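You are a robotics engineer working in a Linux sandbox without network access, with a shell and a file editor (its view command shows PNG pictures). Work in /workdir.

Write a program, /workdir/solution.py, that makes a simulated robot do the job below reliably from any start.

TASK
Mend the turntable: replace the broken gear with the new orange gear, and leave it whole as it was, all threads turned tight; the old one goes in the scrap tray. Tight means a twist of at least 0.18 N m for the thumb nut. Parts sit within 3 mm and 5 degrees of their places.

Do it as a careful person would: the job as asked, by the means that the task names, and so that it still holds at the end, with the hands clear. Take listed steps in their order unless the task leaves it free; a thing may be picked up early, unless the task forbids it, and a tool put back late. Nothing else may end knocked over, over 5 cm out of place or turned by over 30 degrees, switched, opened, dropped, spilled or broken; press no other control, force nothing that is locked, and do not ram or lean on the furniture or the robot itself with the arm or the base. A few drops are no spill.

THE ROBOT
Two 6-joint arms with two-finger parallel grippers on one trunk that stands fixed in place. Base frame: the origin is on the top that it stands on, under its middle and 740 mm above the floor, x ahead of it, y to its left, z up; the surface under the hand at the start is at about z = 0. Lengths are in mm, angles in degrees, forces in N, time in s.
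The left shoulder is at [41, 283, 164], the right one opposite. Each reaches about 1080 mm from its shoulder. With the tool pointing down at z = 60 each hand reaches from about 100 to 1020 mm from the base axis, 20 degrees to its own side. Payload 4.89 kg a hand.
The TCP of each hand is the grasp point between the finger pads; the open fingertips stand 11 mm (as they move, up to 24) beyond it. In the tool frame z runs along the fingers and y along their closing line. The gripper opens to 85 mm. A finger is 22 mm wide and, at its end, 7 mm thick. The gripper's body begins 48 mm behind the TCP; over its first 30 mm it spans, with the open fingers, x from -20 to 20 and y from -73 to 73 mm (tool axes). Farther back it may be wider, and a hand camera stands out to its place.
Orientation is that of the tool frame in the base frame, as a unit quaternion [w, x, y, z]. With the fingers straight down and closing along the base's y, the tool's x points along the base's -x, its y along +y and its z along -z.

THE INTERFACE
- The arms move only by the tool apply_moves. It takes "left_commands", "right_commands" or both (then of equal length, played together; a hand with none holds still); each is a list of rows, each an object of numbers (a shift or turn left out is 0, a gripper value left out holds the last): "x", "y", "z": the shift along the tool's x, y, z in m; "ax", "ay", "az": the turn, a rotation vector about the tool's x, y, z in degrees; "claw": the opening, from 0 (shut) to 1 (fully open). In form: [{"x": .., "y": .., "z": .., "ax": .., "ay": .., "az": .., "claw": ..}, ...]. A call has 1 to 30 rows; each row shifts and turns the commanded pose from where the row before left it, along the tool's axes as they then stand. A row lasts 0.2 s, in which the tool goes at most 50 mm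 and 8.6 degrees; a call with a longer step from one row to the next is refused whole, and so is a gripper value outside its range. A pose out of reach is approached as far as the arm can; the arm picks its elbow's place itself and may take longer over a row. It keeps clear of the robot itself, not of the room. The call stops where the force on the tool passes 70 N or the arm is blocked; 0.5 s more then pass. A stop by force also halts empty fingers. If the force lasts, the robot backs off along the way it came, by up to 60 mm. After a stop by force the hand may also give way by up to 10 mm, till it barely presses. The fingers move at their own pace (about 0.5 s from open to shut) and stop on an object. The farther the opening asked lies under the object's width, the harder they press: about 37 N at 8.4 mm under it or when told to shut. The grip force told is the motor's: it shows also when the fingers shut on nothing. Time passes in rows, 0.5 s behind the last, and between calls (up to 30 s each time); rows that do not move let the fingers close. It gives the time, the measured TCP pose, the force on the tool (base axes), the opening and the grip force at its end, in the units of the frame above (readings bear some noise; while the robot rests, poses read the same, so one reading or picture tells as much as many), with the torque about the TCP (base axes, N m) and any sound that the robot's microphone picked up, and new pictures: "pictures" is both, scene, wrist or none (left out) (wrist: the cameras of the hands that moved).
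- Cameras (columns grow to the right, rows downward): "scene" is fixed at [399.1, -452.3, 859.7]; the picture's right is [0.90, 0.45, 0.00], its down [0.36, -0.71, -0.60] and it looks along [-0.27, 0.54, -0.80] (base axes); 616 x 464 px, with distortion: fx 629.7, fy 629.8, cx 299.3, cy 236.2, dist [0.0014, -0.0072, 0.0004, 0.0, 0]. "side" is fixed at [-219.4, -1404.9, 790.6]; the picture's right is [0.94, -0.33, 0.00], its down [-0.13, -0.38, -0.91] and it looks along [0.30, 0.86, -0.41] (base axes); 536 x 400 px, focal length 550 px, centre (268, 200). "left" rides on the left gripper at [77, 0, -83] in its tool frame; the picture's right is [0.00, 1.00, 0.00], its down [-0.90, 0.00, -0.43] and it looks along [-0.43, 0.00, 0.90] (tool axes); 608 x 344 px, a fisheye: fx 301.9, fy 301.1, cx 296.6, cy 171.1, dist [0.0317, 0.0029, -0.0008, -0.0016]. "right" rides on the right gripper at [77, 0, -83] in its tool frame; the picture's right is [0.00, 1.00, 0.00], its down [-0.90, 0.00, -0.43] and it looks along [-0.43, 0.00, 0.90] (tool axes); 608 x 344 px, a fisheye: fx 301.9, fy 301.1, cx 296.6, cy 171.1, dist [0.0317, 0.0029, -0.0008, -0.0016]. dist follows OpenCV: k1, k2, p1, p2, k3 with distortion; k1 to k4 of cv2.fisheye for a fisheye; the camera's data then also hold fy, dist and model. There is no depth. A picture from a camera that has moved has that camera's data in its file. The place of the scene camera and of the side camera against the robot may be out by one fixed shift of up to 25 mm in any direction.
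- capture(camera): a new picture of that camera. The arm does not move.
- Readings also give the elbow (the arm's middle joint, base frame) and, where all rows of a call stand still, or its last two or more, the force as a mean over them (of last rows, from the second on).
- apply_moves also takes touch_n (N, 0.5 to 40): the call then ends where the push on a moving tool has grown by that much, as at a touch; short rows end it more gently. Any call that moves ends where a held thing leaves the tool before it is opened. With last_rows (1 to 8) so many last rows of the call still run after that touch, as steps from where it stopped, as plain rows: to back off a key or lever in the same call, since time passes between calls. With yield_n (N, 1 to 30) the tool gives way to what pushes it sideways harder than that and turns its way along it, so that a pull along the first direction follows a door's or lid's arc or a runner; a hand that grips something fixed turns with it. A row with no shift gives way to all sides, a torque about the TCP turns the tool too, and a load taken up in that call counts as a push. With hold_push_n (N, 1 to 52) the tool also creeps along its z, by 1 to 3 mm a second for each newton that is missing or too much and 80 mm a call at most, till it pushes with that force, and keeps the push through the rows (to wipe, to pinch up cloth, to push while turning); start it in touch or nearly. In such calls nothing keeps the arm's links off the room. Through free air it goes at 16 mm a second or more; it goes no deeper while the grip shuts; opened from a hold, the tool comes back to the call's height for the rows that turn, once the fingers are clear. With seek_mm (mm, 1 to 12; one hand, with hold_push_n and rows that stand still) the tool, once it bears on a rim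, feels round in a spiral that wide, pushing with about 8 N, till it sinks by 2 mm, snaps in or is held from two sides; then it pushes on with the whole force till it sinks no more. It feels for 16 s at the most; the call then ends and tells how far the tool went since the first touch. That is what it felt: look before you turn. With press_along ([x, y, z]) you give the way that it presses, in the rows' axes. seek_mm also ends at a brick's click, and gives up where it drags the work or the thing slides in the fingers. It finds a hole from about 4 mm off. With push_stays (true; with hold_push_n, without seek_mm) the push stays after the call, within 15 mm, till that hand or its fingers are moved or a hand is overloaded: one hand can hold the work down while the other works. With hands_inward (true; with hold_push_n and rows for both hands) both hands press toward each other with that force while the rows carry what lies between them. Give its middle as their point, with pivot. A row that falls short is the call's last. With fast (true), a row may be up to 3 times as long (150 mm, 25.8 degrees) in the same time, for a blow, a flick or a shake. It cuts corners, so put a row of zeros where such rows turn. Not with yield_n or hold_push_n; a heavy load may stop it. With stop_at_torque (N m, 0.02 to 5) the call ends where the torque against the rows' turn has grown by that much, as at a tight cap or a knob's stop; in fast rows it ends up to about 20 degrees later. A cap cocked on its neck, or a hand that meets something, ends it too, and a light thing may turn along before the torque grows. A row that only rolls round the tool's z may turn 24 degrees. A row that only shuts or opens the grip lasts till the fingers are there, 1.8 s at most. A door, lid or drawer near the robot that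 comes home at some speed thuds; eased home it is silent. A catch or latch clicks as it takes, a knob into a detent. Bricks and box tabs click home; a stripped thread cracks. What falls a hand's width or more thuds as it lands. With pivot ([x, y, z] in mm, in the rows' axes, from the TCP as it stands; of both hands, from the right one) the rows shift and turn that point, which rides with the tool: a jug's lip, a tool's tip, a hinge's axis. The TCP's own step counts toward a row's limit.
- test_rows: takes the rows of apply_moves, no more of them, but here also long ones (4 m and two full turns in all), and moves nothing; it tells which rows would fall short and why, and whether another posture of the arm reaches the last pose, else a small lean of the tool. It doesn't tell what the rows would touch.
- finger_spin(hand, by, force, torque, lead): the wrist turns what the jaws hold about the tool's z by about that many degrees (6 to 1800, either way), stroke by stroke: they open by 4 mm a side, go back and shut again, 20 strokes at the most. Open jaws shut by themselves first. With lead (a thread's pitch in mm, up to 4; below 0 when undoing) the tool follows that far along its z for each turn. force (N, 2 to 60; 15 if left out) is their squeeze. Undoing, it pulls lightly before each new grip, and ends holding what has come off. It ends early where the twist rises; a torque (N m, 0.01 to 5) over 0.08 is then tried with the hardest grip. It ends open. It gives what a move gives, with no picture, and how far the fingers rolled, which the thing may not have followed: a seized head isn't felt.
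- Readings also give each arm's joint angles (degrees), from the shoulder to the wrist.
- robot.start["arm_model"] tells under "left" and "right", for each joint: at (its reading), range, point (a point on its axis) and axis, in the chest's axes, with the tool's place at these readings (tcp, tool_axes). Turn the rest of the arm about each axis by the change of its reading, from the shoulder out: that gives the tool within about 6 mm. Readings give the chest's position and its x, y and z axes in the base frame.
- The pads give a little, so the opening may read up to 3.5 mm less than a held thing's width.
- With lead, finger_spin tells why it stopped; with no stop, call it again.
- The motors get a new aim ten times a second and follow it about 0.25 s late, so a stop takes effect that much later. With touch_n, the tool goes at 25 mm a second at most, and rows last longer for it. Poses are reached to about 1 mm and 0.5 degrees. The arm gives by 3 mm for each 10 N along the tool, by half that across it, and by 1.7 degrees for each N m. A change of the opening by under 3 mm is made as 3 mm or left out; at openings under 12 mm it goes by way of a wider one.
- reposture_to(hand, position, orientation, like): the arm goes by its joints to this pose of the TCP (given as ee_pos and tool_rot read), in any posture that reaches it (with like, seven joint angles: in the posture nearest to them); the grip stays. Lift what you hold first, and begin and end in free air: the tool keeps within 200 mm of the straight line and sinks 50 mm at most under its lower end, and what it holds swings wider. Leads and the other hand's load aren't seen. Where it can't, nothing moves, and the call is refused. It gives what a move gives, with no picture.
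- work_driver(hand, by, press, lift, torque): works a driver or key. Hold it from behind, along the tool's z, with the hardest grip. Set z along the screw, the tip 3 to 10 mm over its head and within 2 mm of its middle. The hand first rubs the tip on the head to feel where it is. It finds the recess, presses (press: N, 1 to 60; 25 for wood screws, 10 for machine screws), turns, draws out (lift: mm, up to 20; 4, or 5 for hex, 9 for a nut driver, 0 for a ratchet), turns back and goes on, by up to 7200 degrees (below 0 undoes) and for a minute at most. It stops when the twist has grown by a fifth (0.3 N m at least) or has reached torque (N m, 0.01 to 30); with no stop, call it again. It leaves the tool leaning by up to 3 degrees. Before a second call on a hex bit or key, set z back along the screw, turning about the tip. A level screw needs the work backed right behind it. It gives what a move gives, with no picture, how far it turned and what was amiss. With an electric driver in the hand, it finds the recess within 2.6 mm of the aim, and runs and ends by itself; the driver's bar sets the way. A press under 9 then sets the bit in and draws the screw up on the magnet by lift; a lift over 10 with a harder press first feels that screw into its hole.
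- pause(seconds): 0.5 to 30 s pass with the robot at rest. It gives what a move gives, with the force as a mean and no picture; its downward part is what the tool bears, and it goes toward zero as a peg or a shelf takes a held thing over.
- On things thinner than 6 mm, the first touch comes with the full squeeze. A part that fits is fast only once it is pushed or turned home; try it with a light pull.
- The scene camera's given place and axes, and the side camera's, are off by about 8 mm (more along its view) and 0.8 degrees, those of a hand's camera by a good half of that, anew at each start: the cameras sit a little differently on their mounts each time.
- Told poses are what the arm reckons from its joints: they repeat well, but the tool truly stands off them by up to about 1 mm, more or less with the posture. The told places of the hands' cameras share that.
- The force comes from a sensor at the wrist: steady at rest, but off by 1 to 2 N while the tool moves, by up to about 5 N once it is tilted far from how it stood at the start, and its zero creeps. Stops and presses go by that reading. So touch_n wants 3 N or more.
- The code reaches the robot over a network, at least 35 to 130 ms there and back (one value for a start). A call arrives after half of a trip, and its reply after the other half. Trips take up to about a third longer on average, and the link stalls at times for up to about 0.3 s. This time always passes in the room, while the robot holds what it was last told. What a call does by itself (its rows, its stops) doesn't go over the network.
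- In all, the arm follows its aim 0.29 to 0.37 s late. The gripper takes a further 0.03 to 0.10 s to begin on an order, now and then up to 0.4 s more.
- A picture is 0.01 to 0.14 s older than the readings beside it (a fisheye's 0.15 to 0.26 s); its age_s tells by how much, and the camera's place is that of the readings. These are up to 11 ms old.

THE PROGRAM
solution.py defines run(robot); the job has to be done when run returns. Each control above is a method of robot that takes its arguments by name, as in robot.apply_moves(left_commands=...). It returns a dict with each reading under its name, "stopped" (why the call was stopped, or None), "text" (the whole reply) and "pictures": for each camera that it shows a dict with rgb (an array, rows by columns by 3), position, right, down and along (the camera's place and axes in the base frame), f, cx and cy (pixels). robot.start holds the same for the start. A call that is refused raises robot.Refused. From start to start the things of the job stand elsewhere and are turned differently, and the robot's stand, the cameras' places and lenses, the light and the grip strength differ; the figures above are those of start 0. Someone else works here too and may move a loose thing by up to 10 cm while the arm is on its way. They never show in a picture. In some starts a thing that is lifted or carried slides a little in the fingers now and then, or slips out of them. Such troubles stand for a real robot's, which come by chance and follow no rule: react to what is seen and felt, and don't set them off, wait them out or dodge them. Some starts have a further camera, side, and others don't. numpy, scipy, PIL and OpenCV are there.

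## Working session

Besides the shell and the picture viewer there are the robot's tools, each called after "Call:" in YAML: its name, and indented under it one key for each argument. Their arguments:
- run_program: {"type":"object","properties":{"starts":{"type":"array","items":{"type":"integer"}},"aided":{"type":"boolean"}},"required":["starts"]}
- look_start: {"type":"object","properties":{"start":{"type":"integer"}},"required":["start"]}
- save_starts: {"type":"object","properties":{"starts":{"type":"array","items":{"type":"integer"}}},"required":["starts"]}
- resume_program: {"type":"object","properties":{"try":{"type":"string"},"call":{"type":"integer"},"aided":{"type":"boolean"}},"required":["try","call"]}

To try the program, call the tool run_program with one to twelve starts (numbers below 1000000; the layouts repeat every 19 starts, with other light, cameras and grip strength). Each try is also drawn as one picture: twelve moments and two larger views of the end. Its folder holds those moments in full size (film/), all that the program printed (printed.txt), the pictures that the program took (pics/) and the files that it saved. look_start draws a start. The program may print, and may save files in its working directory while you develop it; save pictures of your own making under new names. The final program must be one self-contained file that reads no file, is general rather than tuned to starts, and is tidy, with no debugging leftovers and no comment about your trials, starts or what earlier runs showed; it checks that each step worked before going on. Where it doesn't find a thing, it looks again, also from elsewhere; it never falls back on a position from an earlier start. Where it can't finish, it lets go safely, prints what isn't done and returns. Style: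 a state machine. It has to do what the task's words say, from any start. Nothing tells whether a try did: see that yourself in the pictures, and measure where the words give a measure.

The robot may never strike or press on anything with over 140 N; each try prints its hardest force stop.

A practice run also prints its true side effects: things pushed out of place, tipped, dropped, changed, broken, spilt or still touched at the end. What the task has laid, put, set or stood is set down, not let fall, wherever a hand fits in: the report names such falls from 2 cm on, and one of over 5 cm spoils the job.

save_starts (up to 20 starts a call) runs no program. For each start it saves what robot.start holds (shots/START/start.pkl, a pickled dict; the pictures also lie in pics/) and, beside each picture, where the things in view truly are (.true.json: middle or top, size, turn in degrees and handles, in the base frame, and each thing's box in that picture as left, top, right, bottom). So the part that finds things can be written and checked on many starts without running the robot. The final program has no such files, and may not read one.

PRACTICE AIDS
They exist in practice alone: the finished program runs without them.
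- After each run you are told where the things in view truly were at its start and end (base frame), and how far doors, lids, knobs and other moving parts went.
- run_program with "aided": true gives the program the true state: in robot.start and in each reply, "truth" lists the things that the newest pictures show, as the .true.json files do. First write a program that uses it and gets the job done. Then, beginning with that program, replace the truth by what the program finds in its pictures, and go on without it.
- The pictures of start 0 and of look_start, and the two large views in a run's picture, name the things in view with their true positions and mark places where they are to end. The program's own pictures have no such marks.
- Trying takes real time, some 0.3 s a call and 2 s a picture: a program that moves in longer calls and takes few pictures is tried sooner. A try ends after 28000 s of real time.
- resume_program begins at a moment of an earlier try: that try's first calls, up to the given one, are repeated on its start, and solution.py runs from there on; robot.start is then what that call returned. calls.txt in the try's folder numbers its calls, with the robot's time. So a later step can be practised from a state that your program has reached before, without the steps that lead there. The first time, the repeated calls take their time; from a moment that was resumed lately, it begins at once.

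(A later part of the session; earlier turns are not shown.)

View /workdir/pics/m0.png

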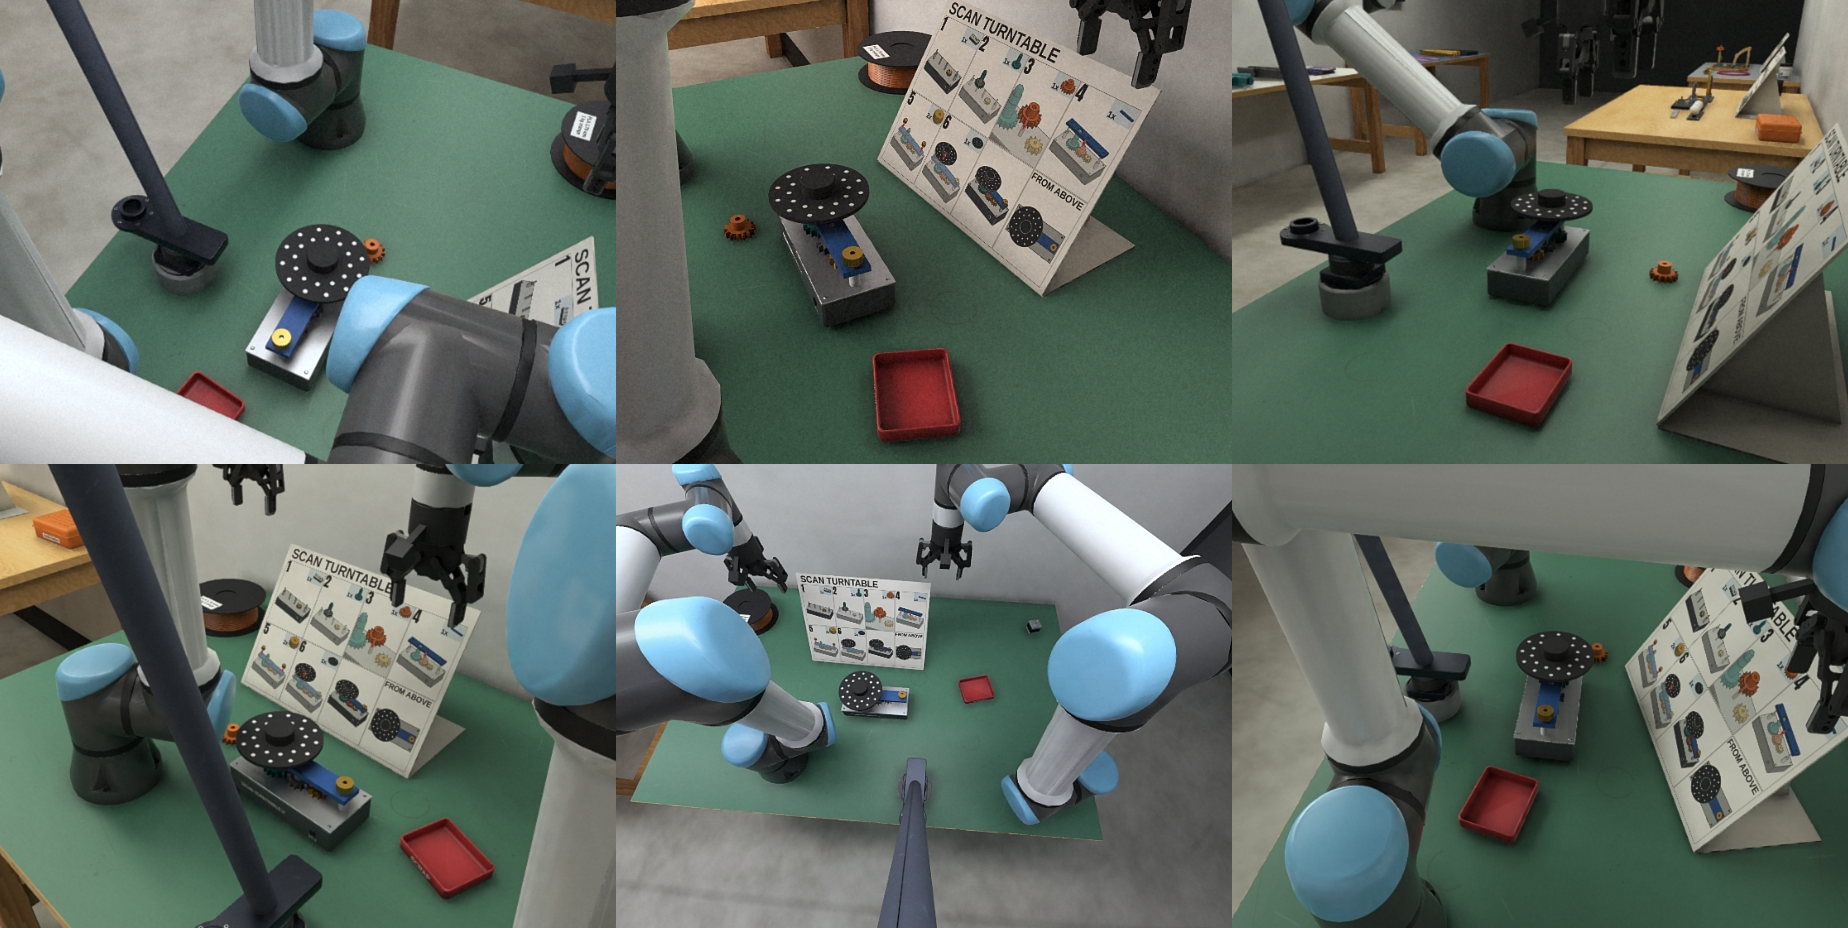

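View /workdir/pics/m6.png

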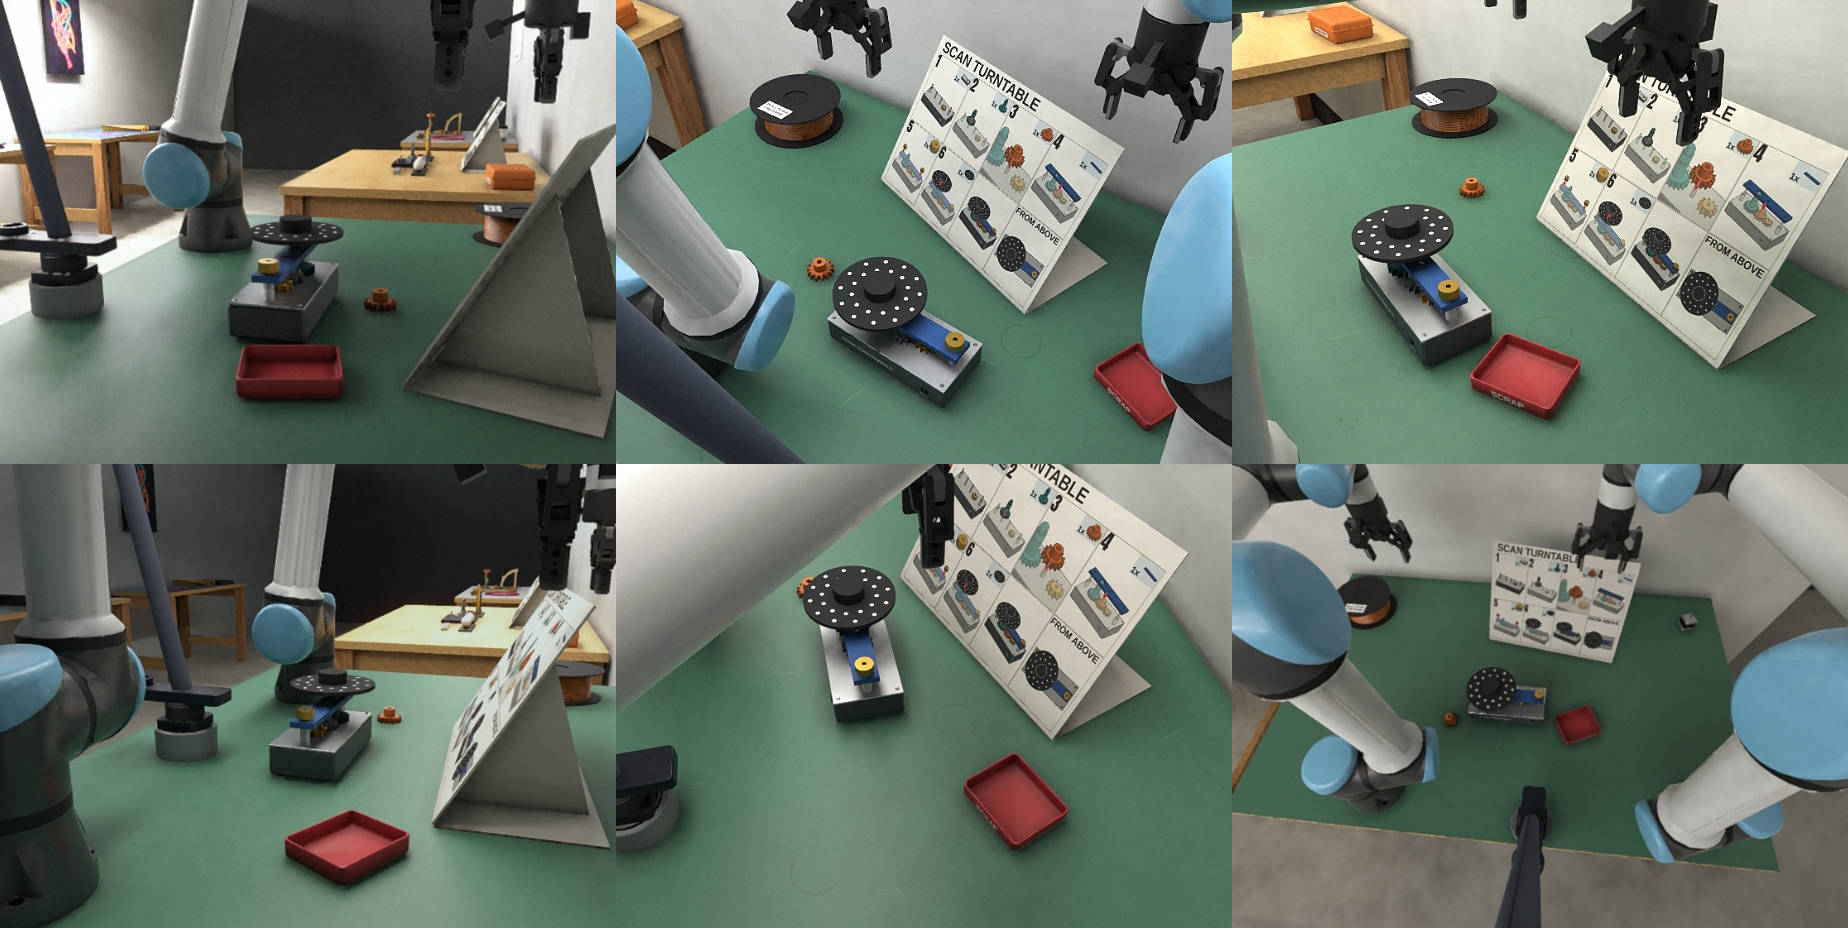

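View /workdir/pics/m12.png

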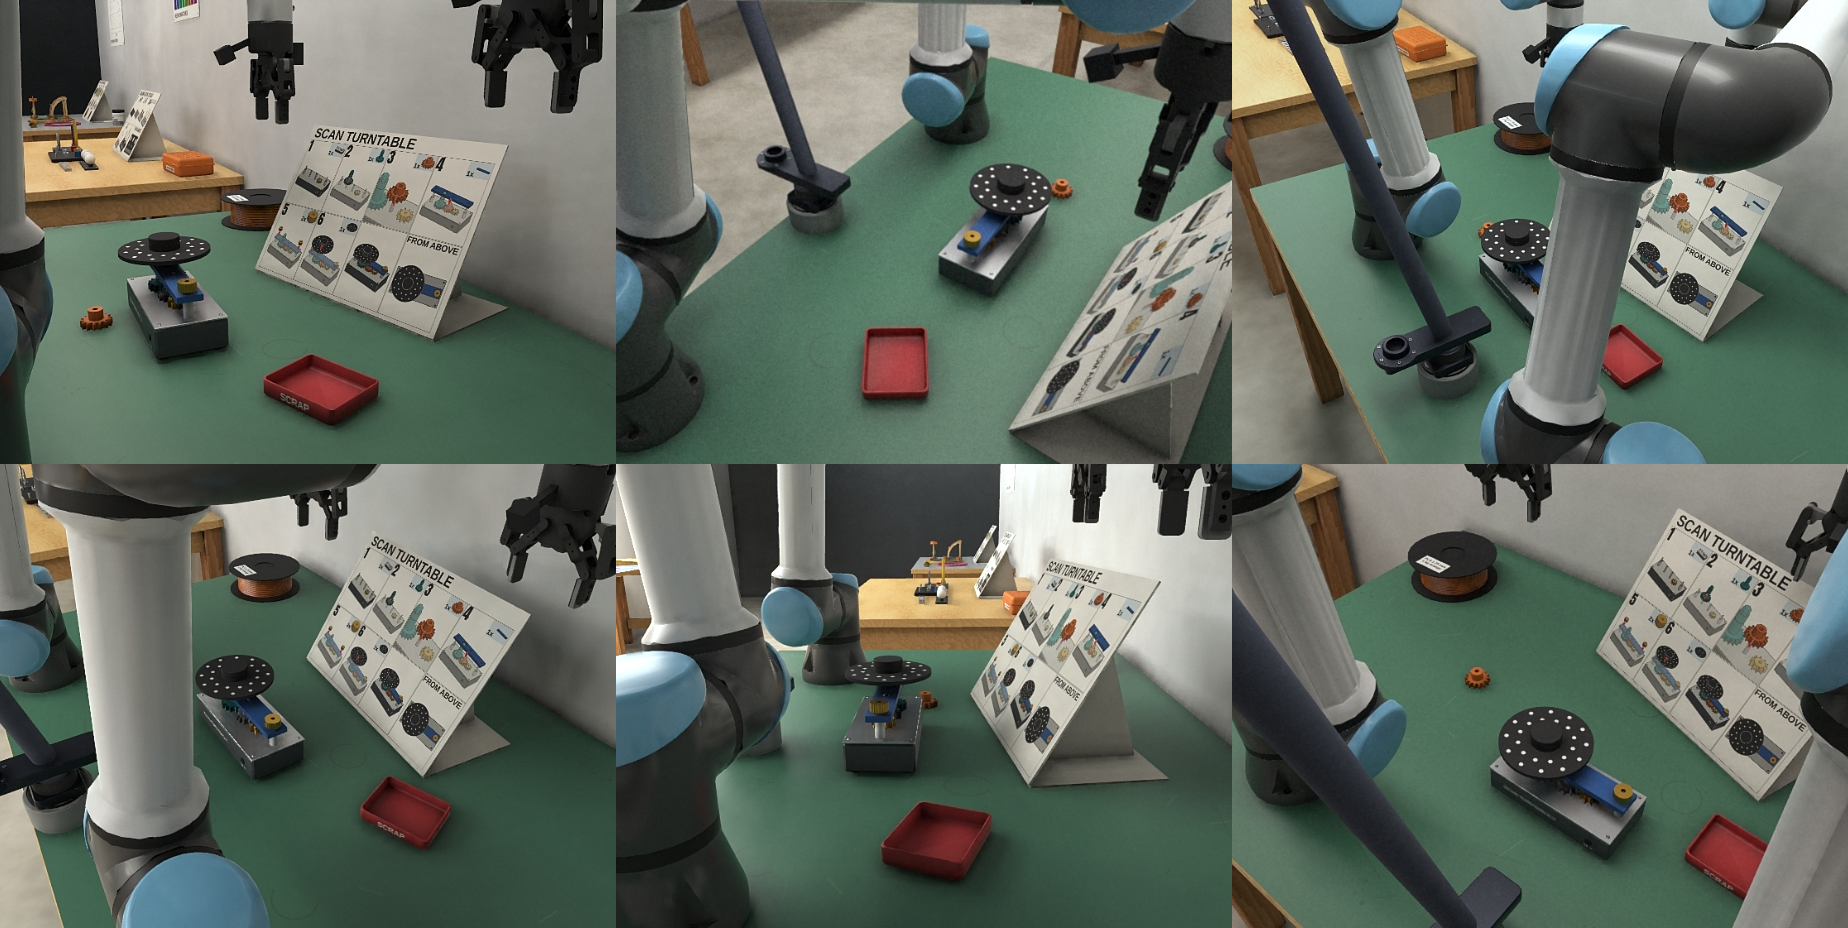

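```bash
mkdir -p /workdir/dev; cd /workdir/dev; cat > lib0.py <<'EOF'
import math, time
import numpy as np, cv2
from scipy.spatial.transform import Rotation as Rot

def quat2R(q): return Rot.from_quat([q[1],q[2],q[3],q[0]]).as_matrix()
def R2quat(R):
    q=Rot.from_matrix(R).as_quat(); return [float(q[3]),float(q[0]),float(q[1]),float(q[2])]
DOWN=np.diag([-1.,1.,-1.])
def Rz(a): return Rot.from_euler('z',a,degrees=True).as_matrix()
def down(yaw=0,pitch=0):
    return Rz(yaw)@DOWN@Rot.from_euler('y',pitch,degrees=True).as_matrix()
class Arm:
    def __init__(s,robot,hand):
        s.robot=robot; s.hand=hand; s.take(robot.start)
    def take(s,r):
        s.r=r; h=s.hand
        if h+'_ee_pos' in r:
            s.p=np.array(r[h+'_ee_pos'],float); s.R=quat2R(r[h+'_tool_rot'])
            s.f=np.array(r[h+'_ft_force']); s.m=np.array(r[h+'_moment']); s.w=r[h+'_grip_width']; s.q=r[h+'_joint angles']
        return r
    def rows(s,p0,R0,p1,R1,step=45,astep=8,claw=None):
        rv=Rot.from_matrix(R0.T@R1).as_rotvec(degrees=True)
        n=max(1,int(math.ceil(max(np.linalg.norm(p1-p0)/step,np.linalg.norm(rv)/astep))))
        out=[];R=R0
        for i in range(n):
            d=R.T@(p1-p0)/n/1000
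            row=dict(x=float(d[0]),y=float(d[1]),z=float(d[2]),ax=float(rv[0]/n),ay=float(rv[1]/n),az=float(rv[2]/n))
            if claw is not None: row['claw']=claw
            out.append(row); R=R@Rot.from_rotvec(rv/n,degrees=True).as_matrix()
        return out
    def play(s,rows,**k):
        for i in range(0,len(rows),30):
            r=s.take(s.robot.apply_moves(**{s.hand+'_commands':rows[i:i+30]},**k))
            if r['stopped']: print('STOP',r['stopped']); break
        return r
    def go(s,p,R=None,step=45,claw=None,**k):
        R=s.R if R is None else R
        p=np.array(p,float)
        r=s.play(s.rows(s.p,s.R,p,R,step=step,claw=claw),**k)
        print('go',np.round(p,1),'->',s.p,'aerr %.2f'%np.linalg.norm(Rot.from_matrix(s.R.T@R).as_rotvec(degrees=True)),'f',s.f,'m',s.m,'w',s.w,'q',s.q,'t',r['time'])
        return r
    def grip(s,w):
        r=s.play([dict(claw=w/85)])
        print('grip',w,'->',s.w,r[s.hand+'_grasp_force'],s.f,s.p); return r
    def pic(s):
        return s.robot.capture(camera=s.hand)['pictures'][s.hand]
def truth(r,name):
    return [t for t in r.get('truth',[]) if t['name']==name]
EOF
cat > e1.py <<'EOF'
def run(robot):
    print(type(robot.start.get('truth')), str(robot.start.get('truth'))[:600])
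    a=Arm(robot,'right')
    C=np.array([320.,100,0])
    r=a.go([a.p[0],a.p[1],360],down(0)); print(r['text'])
    r=a.go([520,-10,360],down(0)); a.pic()
    r=a.go([400,-10,340],down(0,30)); a.pic()
    r=a.go([400,-10,300],down(0,30)); a.pic()
    r=a.go([320,60,300],down(0)); a.pic()
    r=a.go([320,140,180],down(0)); a.pic()
    r=a.go([320,10,160],down(0)); a.pic()
    r=a.go([230,60,180],down(0)); 
    r=a.go([240,90,100],down(0,25)); a.pic()
    r=a.go([240,90,250],down(0,0))
    r=a.go([300,-50,250],down(90,0)); a.pic()
    r=a.go([320,-50,130],down(90,20)); a.pic()
    r=robot.capture(camera='right'); print(r['text'], r.keys())
    r=robot.test_rows(right_commands=[dict(x=0.1),dict(x=-0.9)]); print(r)
EOF
cat lib0.py e1.py > ../solution.py; python3 -c "
exec(open('lib0.py').read()); print(down(0,30)[:,2], down(90,0))"
```

```text
[-0.5        0.        -0.8660254] [[-2.22044605e-16 -1.00000000e+00  0.00000000e+00]
 [-1.00000000e+00  2.22044605e-16  0.00000000e+00]
 [ 0.00000000e+00  0.00000000e+00 -1.00000000e+00]]
```

```bash
cd /workdir/dev; sed -i 's/down(0,30)/down(0,-30)/g; s/down(0,25)/down(0,-25)/; s/down(90,20)/down(90,-20)/; s/\[240,90,100\]/[225,90,80]/; s/\[240,90,250\]/[215,90,250]/; s/\[230,60,180\]/[215,60,180]/; s/\[320,-50,130\]/[320,-45,110]/' e1.py; cat lib0.py e1.py > ../solution.py
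```

```text
(no output)
```

Call:
run_program:
  starts: [13]
  aided: true

```text
start 13: the program ran to its end; ended at 20 s after 23 calls; force stops 0; side effects: none; picture: runs/002_start13/film.png
truly, at the start (base frame, mm): teal gear middle [320.0, 140.0, 85.0], turned -90.0 degrees; orange gear middle [355.0, 317.0, 13.0], turned 129.0 degrees; blue bridge middle [320.0, 100.0, 82.0], turned -90.0 degrees; dotted platter middle [320.0, 140.0, 120.0], turned -90.0 degrees; thumb nut middle [320.0, 190.0, 94.0], turned -90.0 degrees; thumb nut middle [320.0, 10.0, 94.0], turned -90.0 degrees; broken gear middle [320.0, 93.0, 63.0], turned -90.0 degrees; scrap tray top [314.0, -192.0, 4.0], turned -56.0 degrees; leaflet middle [597.0, 10.0, 133.0], turned -92.0 degrees; filament spool middle [670.0, 660.0, 32.0], turned -90.0 degrees; turntable housing middle [320.0, 100.0, 49.0], turned -90.0 degrees; scrap tray middle [314.0, -192.0, 11.0], turned -56.0 degrees
truly, at the end (base frame, mm): teal gear middle [320.0, 140.0, 85.0], turned -90.0 degrees; orange gear middle [355.0, 317.0, 13.0], turned 129.0 degrees; blue bridge middle [320.0, 100.0, 82.0], turned -90.0 degrees; dotted platter middle [320.0, 140.0, 120.0], turned -90.0 degrees; thumb nut middle [320.0, 190.0, 94.0], turned -90.0 degrees; thumb nut middle [320.0, 10.0, 94.0], turned -90.0 degrees; broken gear middle [320.0, 93.0, 63.0], turned -90.0 degrees; scrap tray top [314.0, -192.0, 4.0], turned -56.0 degrees; turntable housing middle [320.0, 100.0, 49.0], turned -90.0 degrees; scrap tray middle [314.0, -192.0, 11.0], turned -56.0 degrees; leaflet middle [597.0, 10.0, 133.0], turned -92.0 degrees; filament spool middle [670.0, 660.0, 32.0], turned -90.0 degrees
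 f [ 0.   0.6 -0.8] m [-0.11 -0.01 -0.01] w 85.2 q [59.0, 5.0, 0.0, 99.2, 104.1, 90.5, 58.7] t 14.4
go [300. -50. 250.] -> [299.8 -51.1 249.2] aerr 0.61 f [-0.4  0.6  0. ] m [-0.11 -0.06 -0.02] w 85.2 q [38.9, -8.4, 0.0, 112.2, 103.8, 89.4, -51.0] t 17.5
go [320. -45. 110.] -> [320.4 -45.  110.2] aerr 0.55 f [-1.9  0.2  0.4] m [-0.05 -0.28 -0.08] w 85.2 q [28.6, -2.2, 0.0, 135.0, 142.3, 73.0, -60.0] t 19.2
taken dict_keys(['stopped', 'text', 'taken', 'truth', 'pictures'])
{'stopped': None, 'text': 'right hand would fall short: row 2 (row 2: joint 3 at its end (1 is at the shoulder); short by 247.0 mm and 0.0 degrees; no clear posture reaches the last pose from here)', 'right hand would fall short': 'row 2 (row 2: joint 3 at its end (1 is at the shoulder); short by 247.0 mm and 0.0 degrees; no clear posture reaches the last pose from here)', 'truth': [{'name': 'teal gear', 'centre': [320.0, 140.0, 85.0], 'size': [55.0, 56.0, 70.0], 'yaw': -90.0, 'tilt': 0, 'foot_top_z': [50.0, 120.0]}, {'name': 'orange gear', 'centre': [355.0, 317.0, 13.0], 'size': [47.0, 46.0, 26.0], 'yaw': 129.0, 'tilt': 0, 'foot_top_z': [0.0, 26.0]}, {'name': 'blue bridge', 'centre': [320.0, 100.0, 82.0], 'size': [208.0, 36.0, 9.0], 'yaw': -90.0, 'tilt': 0, 'foot_top_z': [77.0, 86.0]}, {'name': 'dotted platter', 'centre': [320.0, 140.0, 120.0], 'size': [136.0, 136.0, 25.0], 'yaw': -90.0, 'tilt': 0, 'foot_top_z': [107.0, 132.0]}, {'name': 'thumb nut', 'centre': [320.0, 190.0, 94.0], 'size': [26.0, 26.0, 16.0], 'yaw': -90.0, 'tilt': 0, 'foot_top_z': [86.0, 102.0]}, {'name': 'thumb nut', 'centre': [320.0, 10.0, 94.0], 'size': [26.0, 26.0, 16.0], 'yaw': -90.0, 'tilt': 0, 'foot_top_z': [86.0, 102.0]}, {'name': 'broken gear', 'centre': [320.0, 93.0, 63.0], 'size': [47.0, 46.0, 26.0], 'yaw': -90.0, 'tilt': 0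, 'foot_top_z': [50.0, 76.0]}, {'name': 'scrap tray', 'top': [314.0, -192.0, 4.0], 'size': [100.0, 80.0], 'yaw': -56.0}, {'name': 'turntable housing', 'centre': [320.0, 100.0, 49.0], 'size': [215.0, 100.0, 98.0], 'yaw': -90.0, 'tilt': 0, 'foot_top_z': [0.0, 98.0]}, {'name': 'scrap tray', 'centre': [314.0, -192.0, 11.0], 'size': [110.0, 90.0, 22.0], 'yaw': -56.0, 'tilt': 0, 'foot_top_z': [0.0, 22.0]}, {'name': 'leaflet', 'centre': [597.0, 10.0, 133.0], 'size': [420.0, 193.0, 265.0], 'yaw': -92.0, 'tilt': 0, 'foot_top_z': [0.0, 265.0]}, {'name': 'filament spool', 'centre': [670.0, 660.0, 32.0], 'size': [196.0, 196.0, 64.0], 'yaw': -90.0, 'tilt': 0, 'foot_top_z': [0.0, 64.0]}], 'pictures': {}}
```

```bash
cd /workdir; ls runs/002_start13 runs/002_start13/pics; cut -c1-250 runs/002_start13/printed.txt; cat > dev/mont.py <<'EOF'
import sys,cv2,numpy as np,glob
def mont(files,out,cols=2,scale=1.5,crop=None):
    ims=[]
    for f in files:
        im=cv2.imread(f)
        if crop: im=im[crop[1]:crop[3],crop[0]:crop[2]]
        im=cv2.resize(im,None,fx=scale,fy=scale,interpolation=cv2.INTER_CUBIC)
        cv2.putText(im,f.split('/')[-1][:-4],(4,14),0,0.5,(0,255,255),1)
        ims.append(im)
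    h=max(i.shape[0] for i in ims);w=max(i.shape[1] for i in ims)
    ims=[cv2.copyMakeBorder(i,0,h-i.shape[0],0,w-i.shape[1],0) for i in ims]
    while len(ims)%cols: ims.append(np.zeros_like(ims[0]))
    cv2.imwrite(out,np.vstack([np.hstack(ims[i:i+cols]) for i in range(0,len(ims),cols)]))
if __name__=='__main__':
    import argparse
    p=argparse.ArgumentParser();p.add_argument('files',nargs='+');p.add_argument('-c',type=int,default=2);p.add_argument('-s',type=float,default=1.5);p.add_argument('-o',default='/workdir/pics/v.png');p.add_argument('--crop',type=int,nargs=4)
    a=p.parse_args();mont(a.files,a.o,a.c,a.s,a.crop)
EOF
python3 dev/mont.py $(ls runs/002_start13/pics/*right.png | sed -n '2,9p') -c 2 -s 1.5
```

```text
runs/002_start13:
calls.txt
film
film.png
pics
printed.txt
solution.py

runs/002_start13/pics:
000_left.json
000_left.png
000_right.json
000_right.png
000_scene.json
000_scene.png
000_side.json
000_side.png
003_right.json
003_right.png
005_right.json
005_right.png
007_right.json
007_right.png
010_right.json
010_right.png
012_right.json
012_right.png
014_right.json
014_right.png
018_right.json
018_right.png
021_right.json
021_right.png
024_right.json
024_right.png
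025_right.json
025_right.png
<class 'list'> [{'name': 'teal gear', 'centre': [320.0, 140.0, 85.0], 'size': [55.0, 56.0, 70.0], 'yaw': -90.0, 'tilt': 0, 'foot_top_z': [50.0, 120.0]}, {'name': 'orange gear', 'centre': [355.0, 317.0, 13.0], 'size': [47.0, 46.0, 26.0], 'yaw': 129.0,
go [556.1 -74.9 360. ] -> [555.7 -75.2 360. ] aerr 0.00 f [ 0.2  0.3 -0.2] m [-0.05  0.   -0.02] w 85.2 q [22.0, 13.3, 0.0, 73.1, 86.4, 90.0, 22.0] t 1.0
time: 1.0
left_ee_pos: [572.9, 402.2, 309.9]
left_tool_rot: [0.0, 0.0, 1.0, 0.0]
left_ft_force: [-0.1, -0.2, 0.0]
left_moment: [0.03, 0.0, 0.0]
left_grip_width: 85.2
left_grasp_force: 0.1
left_joint angles: [-13.1, 0.7, 0.0, 94.7, 95.4, 90.0, -13.2]
left_elbow: [66.9, 414.0, 588.8]
right_ee_pos: [555.7, -75.2, 360.0]
right_tool_rot: [0.0, 0.0, 1.0, 0.0]
right_ft_force: [0.2, 0.3, -0.2]
right_moment: [-0.05, 0.0, -0.02]
right_grip_width: 85.2
right_grasp_force: 0.1
right_joint angles: [22.0, 13.3, 0.0, 73.1, 86.4, 90.0, 22.0]
right_elbow: [148.0, -377.0, 578.0]
right joints allow a turn about the tool's z of: [150.0, -190.0]
chest position: [0.1, -0.0, 164.0]
chest axes: [[1.0, 0.0, 0.0], [0.0, 1.0, 0.0], [0.0, 0.0, 1.0]]
go [520. -10. 360.] -> [520.1 -10.1 359.8] aerr 0.26 f [0.6 0.5 0.2] m [-0.07  0.07  0.02] w 85.2 q [29.2, 15.1, 0.0, 70.9, 86.0, 90.2, 29.3] t 2.1
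go [400. -10. 340.] -> [399.9  -9.8 341. ] aerr 0.23 f [-0.3  2.3 -0.7] m [-0.26 -0.16 -0.22] w 85.2 q [45.1, -4.5, 0.0, 105.5, 123.5, 110.6, 40.9] t 3.8
go [400. -10. 300.] -> [400.5 -10.5 299.3] aerr 0.25 f [-0.3  2.  -0.9] m [-0.23 -0.16 -0.17] w 85.2 q [44.9, -3.0, 0.0, 110.4, 129.7, 110.5, 40.8] t 4.9
go [320.  60. 300.] -> [320.1  60.1 300.1] aerr 0.69 f [ 0.2 -0.6 -0.2] m [0.08 0.02 0.02] w 85.2 q [47.5, 5.5, 0.0, 91.0, 96.4, 90.5, 47.9] t 6.5
go [320. 140. 180.] -> [318.7 141.2 180. ] aerr 0.38 f [0.4 0.7 0.8] m [-0.12  0.02  0.03] w 85.2 q [52.7, 19.1, 0.0, 92.3, 111.2, 89.8, 52.5] t 8.2
go [320.  10. 160.] -> [320.    9.6 159.4] aerr 0.84 f [-0.3 -0.3  0.5] m [ 0.01 -0.03  0.01] w 85.2 q [43.1, 4.9, 0.0, 113.6, 119.1, 89.5, 42.9] t 9.7
go [215.  60. 180.] -> [215.1  60.5 179.6] aerr 0.38 f [-0.2  0.4 -0.1] m [-0.06 -0.04  0.01] w 85.2 q [56.8, 4.4, 0.0, 110.6, 114.8, 90.3, 56.7] t 11.2
go [225.  90.  80.] -> [225.6  89.4  80.1] aerr 0.46 f [-0.8  1.7 -0.4] m [-0.22 -0.19 -0.12] w 85.2 q [67.6, 17.7, 0.0, 119.2, 146.8, 112.6, 65.8] t 12.7
go [215.  90. 250.] -> [213.7  90.9 249.6] aerr 0.62 f [ 0.   0.6 -0.8] m [-0.11 -0.01 -0.01] w 85.2 q [59.0, 5.0, 0.0, 99.2, 104.1, 90.5, 58.7] t 14.4
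go [300. -50. 250.] -> [299.8 -51.1 249.2] aerr 0.61 f [-0.4  0.6  0. ] m [-0.11 -0.06 -0.02] w 85.2 q [38.9, -8.4, 0.0, 112.2, 103.8, 89.4, -51.0] t 17.5
go [320. -45. 110.] -> [320.4 -45.  110.2] aerr 0.55 f [-1.9  0.2  0.4] m [-0.05 -0.28 -0.08] w 85.2 q [28.6, -2.2, 0.0, 135.0, 142.3, 73.0, -60.0] t 19.2
taken dict_keys(['stopped', 'text', 'taken', 'truth', 'pictures'])
{'stopped': None, 'text': 'right hand would fall short: row 2 (row 2: joint 3 at its end (1 is at the shoulder); short by 247.0 mm and 0.0 degrees; no clear posture reaches the last pose from here)', 'right hand would fall short': 'row 2 (row 2: join
```

View /workdir/pics/v.png

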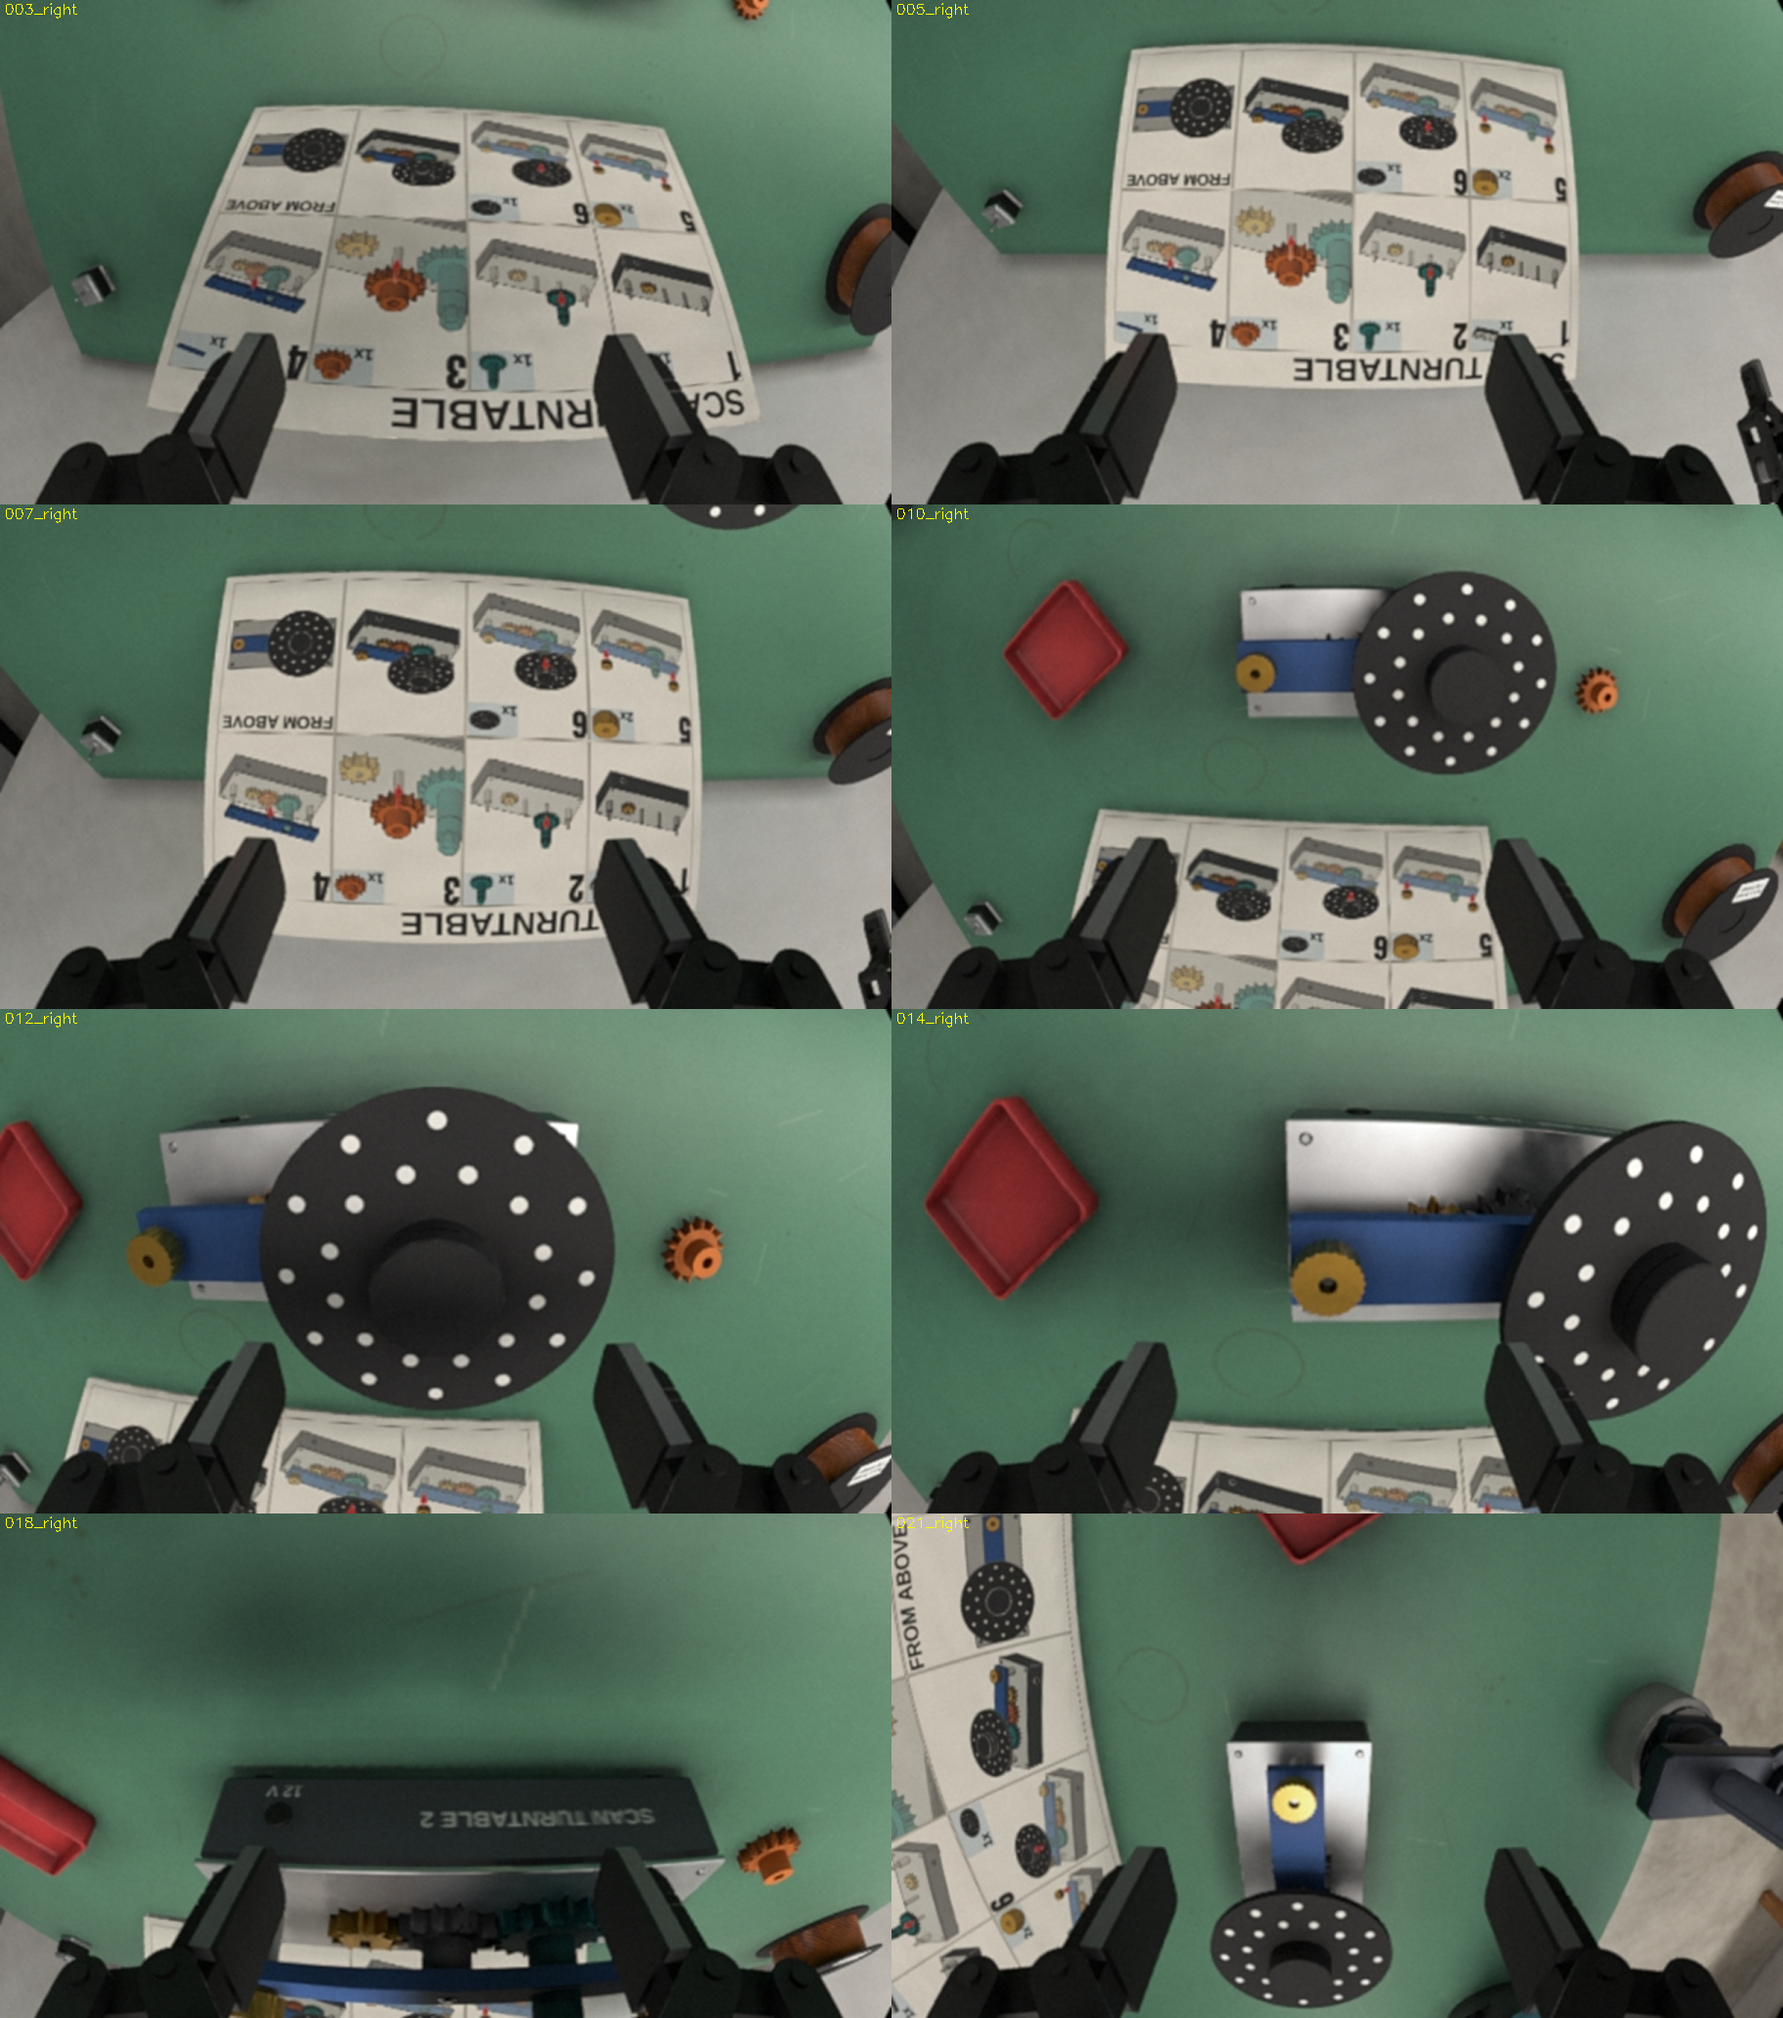

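```bash
cd /workdir/dev; cat >> lib0.py <<'EOF'
def show(r):
    print('   |',' ; '.join(l for l in r['text'].split('\n') if not l.startswith(('left','chest','right_elbow','right_tool'))))
def tr(r,*names):
    for t in r.get('truth',[]):
        if t['name'] in names and 'centre' in t: print('   T',t['name'],t['centre'],t['yaw'],t['tilt'])
EOF
cat > e2.py <<'EOF'
def run(robot):
    a=Arm(robot,'right')
    a.go([a.p[0],a.p[1],360],down(0))
    a.go([320,60,300],down(0))
    a.go([320,140,200],down(90),claw=70/85)
    a.go([320,140,160],down(90)); a.pic()
    a.go([320,140,138],down(90),touch_n=5)
    a.grip(0)
    r=a.go([320,140,145],down(90),step=2); show(r)
    a.go([320,140,200],down(90),step=10)
    r=robot.pause(seconds=0.5); a.take(r); show(r)
    tr(robot.capture(camera='right'),'dotted platter','teal gear')
    robot.capture(camera='side')
    a.go([180,-50,200],down(90))
    a.go([180,-50,50],down(90))
    r=a.go([180,-50,20],down(90),touch_n=4); show(r)
    a.grip(70)
    a.go([180,-50,200],down(90),claw=1)
    tr(robot.capture(camera='right'),'dotted platter','teal gear')
    a.go([320,110,200],down(90)); a.pic()
    a.go([320,170,160],down(90)); a.pic()
    a.go([320,140,160],down(0)); a.pic()
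    a.go([320,10,160],down(0),claw=45/85); a.pic()
    a.go([320,10,113],down(0),touch_n=5)
    a.grip(0)
    r=a.take(robot.finger_spin(hand='right',by=-360,force=40,lead=-1.0)); show(r)
    tr(robot.capture(camera='right'),'thumb nut')
    r=a.take(robot.finger_spin(hand='right',by=-720,force=15,lead=-1.0)); show(r)
    tr(robot.capture(camera='right'),'thumb nut')
EOF
cat lib0.py e2.py > ../solution.py
```

```text
(no output)
```

Call:
run_program:
  starts: [13]
  aided: true

```text
start 13: the program ran to its end; ended at 123 s after 32 calls; force stops 0; side effects: none; picture: runs/003_start13/film.png
truly, at the start (base frame, mm): teal gear middle [320.0, 140.0, 85.0], turned -90.0 degrees; orange gear middle [355.0, 317.0, 13.0], turned 129.0 degrees; blue bridge middle [320.0, 100.0, 82.0], turned -90.0 degrees; dotted platter middle [320.0, 140.0, 120.0], turned -90.0 degrees; thumb nut middle [320.0, 190.0, 94.0], turned -90.0 degrees; thumb nut middle [320.0, 10.0, 94.0], turned -90.0 degrees; broken gear middle [320.0, 93.0, 63.0], turned -90.0 degrees; scrap tray top [314.0, -192.0, 4.0], turned -56.0 degrees; leaflet middle [597.0, 10.0, 133.0], turned -92.0 degrees; filament spool middle [670.0, 660.0, 32.0], turned -90.0 degrees; turntable housing middle [320.0, 100.0, 49.0], turned -90.0 degrees; scrap tray middle [314.0, -192.0, 11.0], turned -56.0 degrees
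truly, at the end (base frame, mm): teal gear middle [320.0, 140.0, 85.0], turned -90.0 degrees; orange gear middle [355.0, 317.0, 13.0], turned 129.0 degrees; blue bridge middle [320.0, 100.0, 82.0], turned -90.0 degrees; dotted platter middle [180.0, -49.0, 13.0], turned -90.0 degrees; thumb nut middle [320.0, 190.0, 94.0], turned -90.0 degrees; thumb nut middle [319.0, 10.0, 97.0], turned -90.0 degrees; broken gear middle [320.0, 93.0, 63.0], turned -90.0 degrees; scrap tray top [314.0, -192.0, 4.0], turned -56.0 degrees; turntable housing middle [320.0, 100.0, 49.0], turned -90.0 degrees; scrap tray middle [314.0, -192.0, 11.0], turned -56.0 degrees; leaflet middle [597.0, 10.0, 133.0], turned -92.0 degrees; filament spool middle [670.0, 660.0, 32.0], turned -90.0 degrees
r 0.36 f [0.5 1.3 0.7] m [-0.22  0.1  -0.01] w 46.1 q [51.9, 4.1, 0.0, 139.3, 143.8, 90.0, -38.1] t 21.4
   | time: 21.4 ; right_ee_pos: [179.6, -49.9, 31.1] ; right_ft_force: [0.5, 1.3, 0.7] ; right_moment: [-0.22, 0.1, -0.01] ; right_grip_width: 46.1 ; right_grasp_force: 38.2 ; right_joint angles: [51.9, 4.1, 0.0, 139.3, 143.8, 90.0, -38.1] ; right joints allow a turn about the tool's z of: [210.0, -130.0] ; stopped in row 1 (right hand): the force on the tool changed by as much as was asked; the commanded pose now lies on the row's line, as far along as the tool got
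grip 70 -> 70.4 0.0 [0.4 1.  0.9] [179.7 -49.8  31.1]
go [180. -50. 200.] -> [179.9 -50.3 200.2] aerr 0.40 f [-0.1  1.3  0.2] m [-0.21 -0.02 -0.02] w 85.2 q [52.1, -14.1, 0.0, 124.1, 110.2, 90.3, -37.9] t 24.1
   T teal gear [320.0, 140.0, 85.0] -90.0 0
   T dotted platter [180.0, -49.0, 13.0] -90.0 0
go [320. 110. 200.] -> [319.  111.3 199.4] aerr 0.50 f [0.3 0.8 0.1] m [-0.13  0.03  0.01] w 85.2 q [50.9, 14.6, 0.0, 95.3, 109.9, 89.9, -39.6] t 26.0
go [320. 170. 160.] -> [320.  170.2 160.6] aerr 0.23 f [0.  0.2 0. ] m [-0.05 -0.02  0.02] w 85.2 q [54.2, 23.4, 0.0, 89.3, 112.8, 89.9, -35.7] t 27.5
go [320. 140. 160.] -> [320.  139.4 160.4] aerr 0.28 f [ 0.4  0.5 -0.2] m [-0.09  0.06  0.02] w 85.2 q [52.5, 20.0, 0.0, 94.2, 114.0, 89.9, 52.4] t 30.8
go [320.  10. 160.] -> [319.5  10.6 160.6] aerr 0.26 f [-0.5  0.6  1.1] m [-0.11 -0.06  0.03] w 45.2 q [43.4, 5.1, 0.0, 113.1, 118.5, 89.9, 43.4] t 32.2
go [320.  10. 113.] -> [320.1  10.  112.7] aerr 0.16 f [0.3 0.2 0.4] m [-0.06  0.04  0.04] w 45.2 q [43.4, 9.0, 0.0, 116.8, 125.8, 90.1, 43.4] t 35.0
grip 0 -> 26.0 37.8 [ 0.1 -0.1  0.6] [320.1   9.8 112.9]
   | time: 61.7 ; right_ee_pos: [319.8, 9.3, 113.6] ; right_ft_force: [0.5, 0.9, 0.3] ; right_mean force: [0.64, 0.81, 0.29] ; right_moment: [-0.15, 0.06, 0.01] ; right_grip_width: 38.8 ; right_grasp_force: 0.0 ; right_joint angles: [43.3, 8.7, 0.0, 117.0, 125.9, 89.8, -136.3] ; fingers rolled: -360.0 ; strokes: 3
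   T thumb nut [320.0, 190.0, 94.0] -90.0 0
   T thumb nut [320.0, 10.0, 95.0] -91.0 0
   | time: 123.0 ; right_ee_pos: [319.2, 9.7, 116.0] ; right_ft_force: [0.1, 0.6, 0.7] ; right_mean force: [0.45, 0.92, 0.55] ; right_moment: [-0.1, 0.03, 0.02] ; right_grip_width: 38.8 ; right_grasp_force: 0.0 ; right_joint angles: [43.3, 8.8, 0.0, 116.2, 124.4, 89.8, -136.3] ; fingers rolled: -720.0 ; strokes: 5
   T thumb nut [320.0, 190.0, 94.0] -90.0 0
   T thumb nut [319.0, 10.0, 97.0] -90.0 0
```

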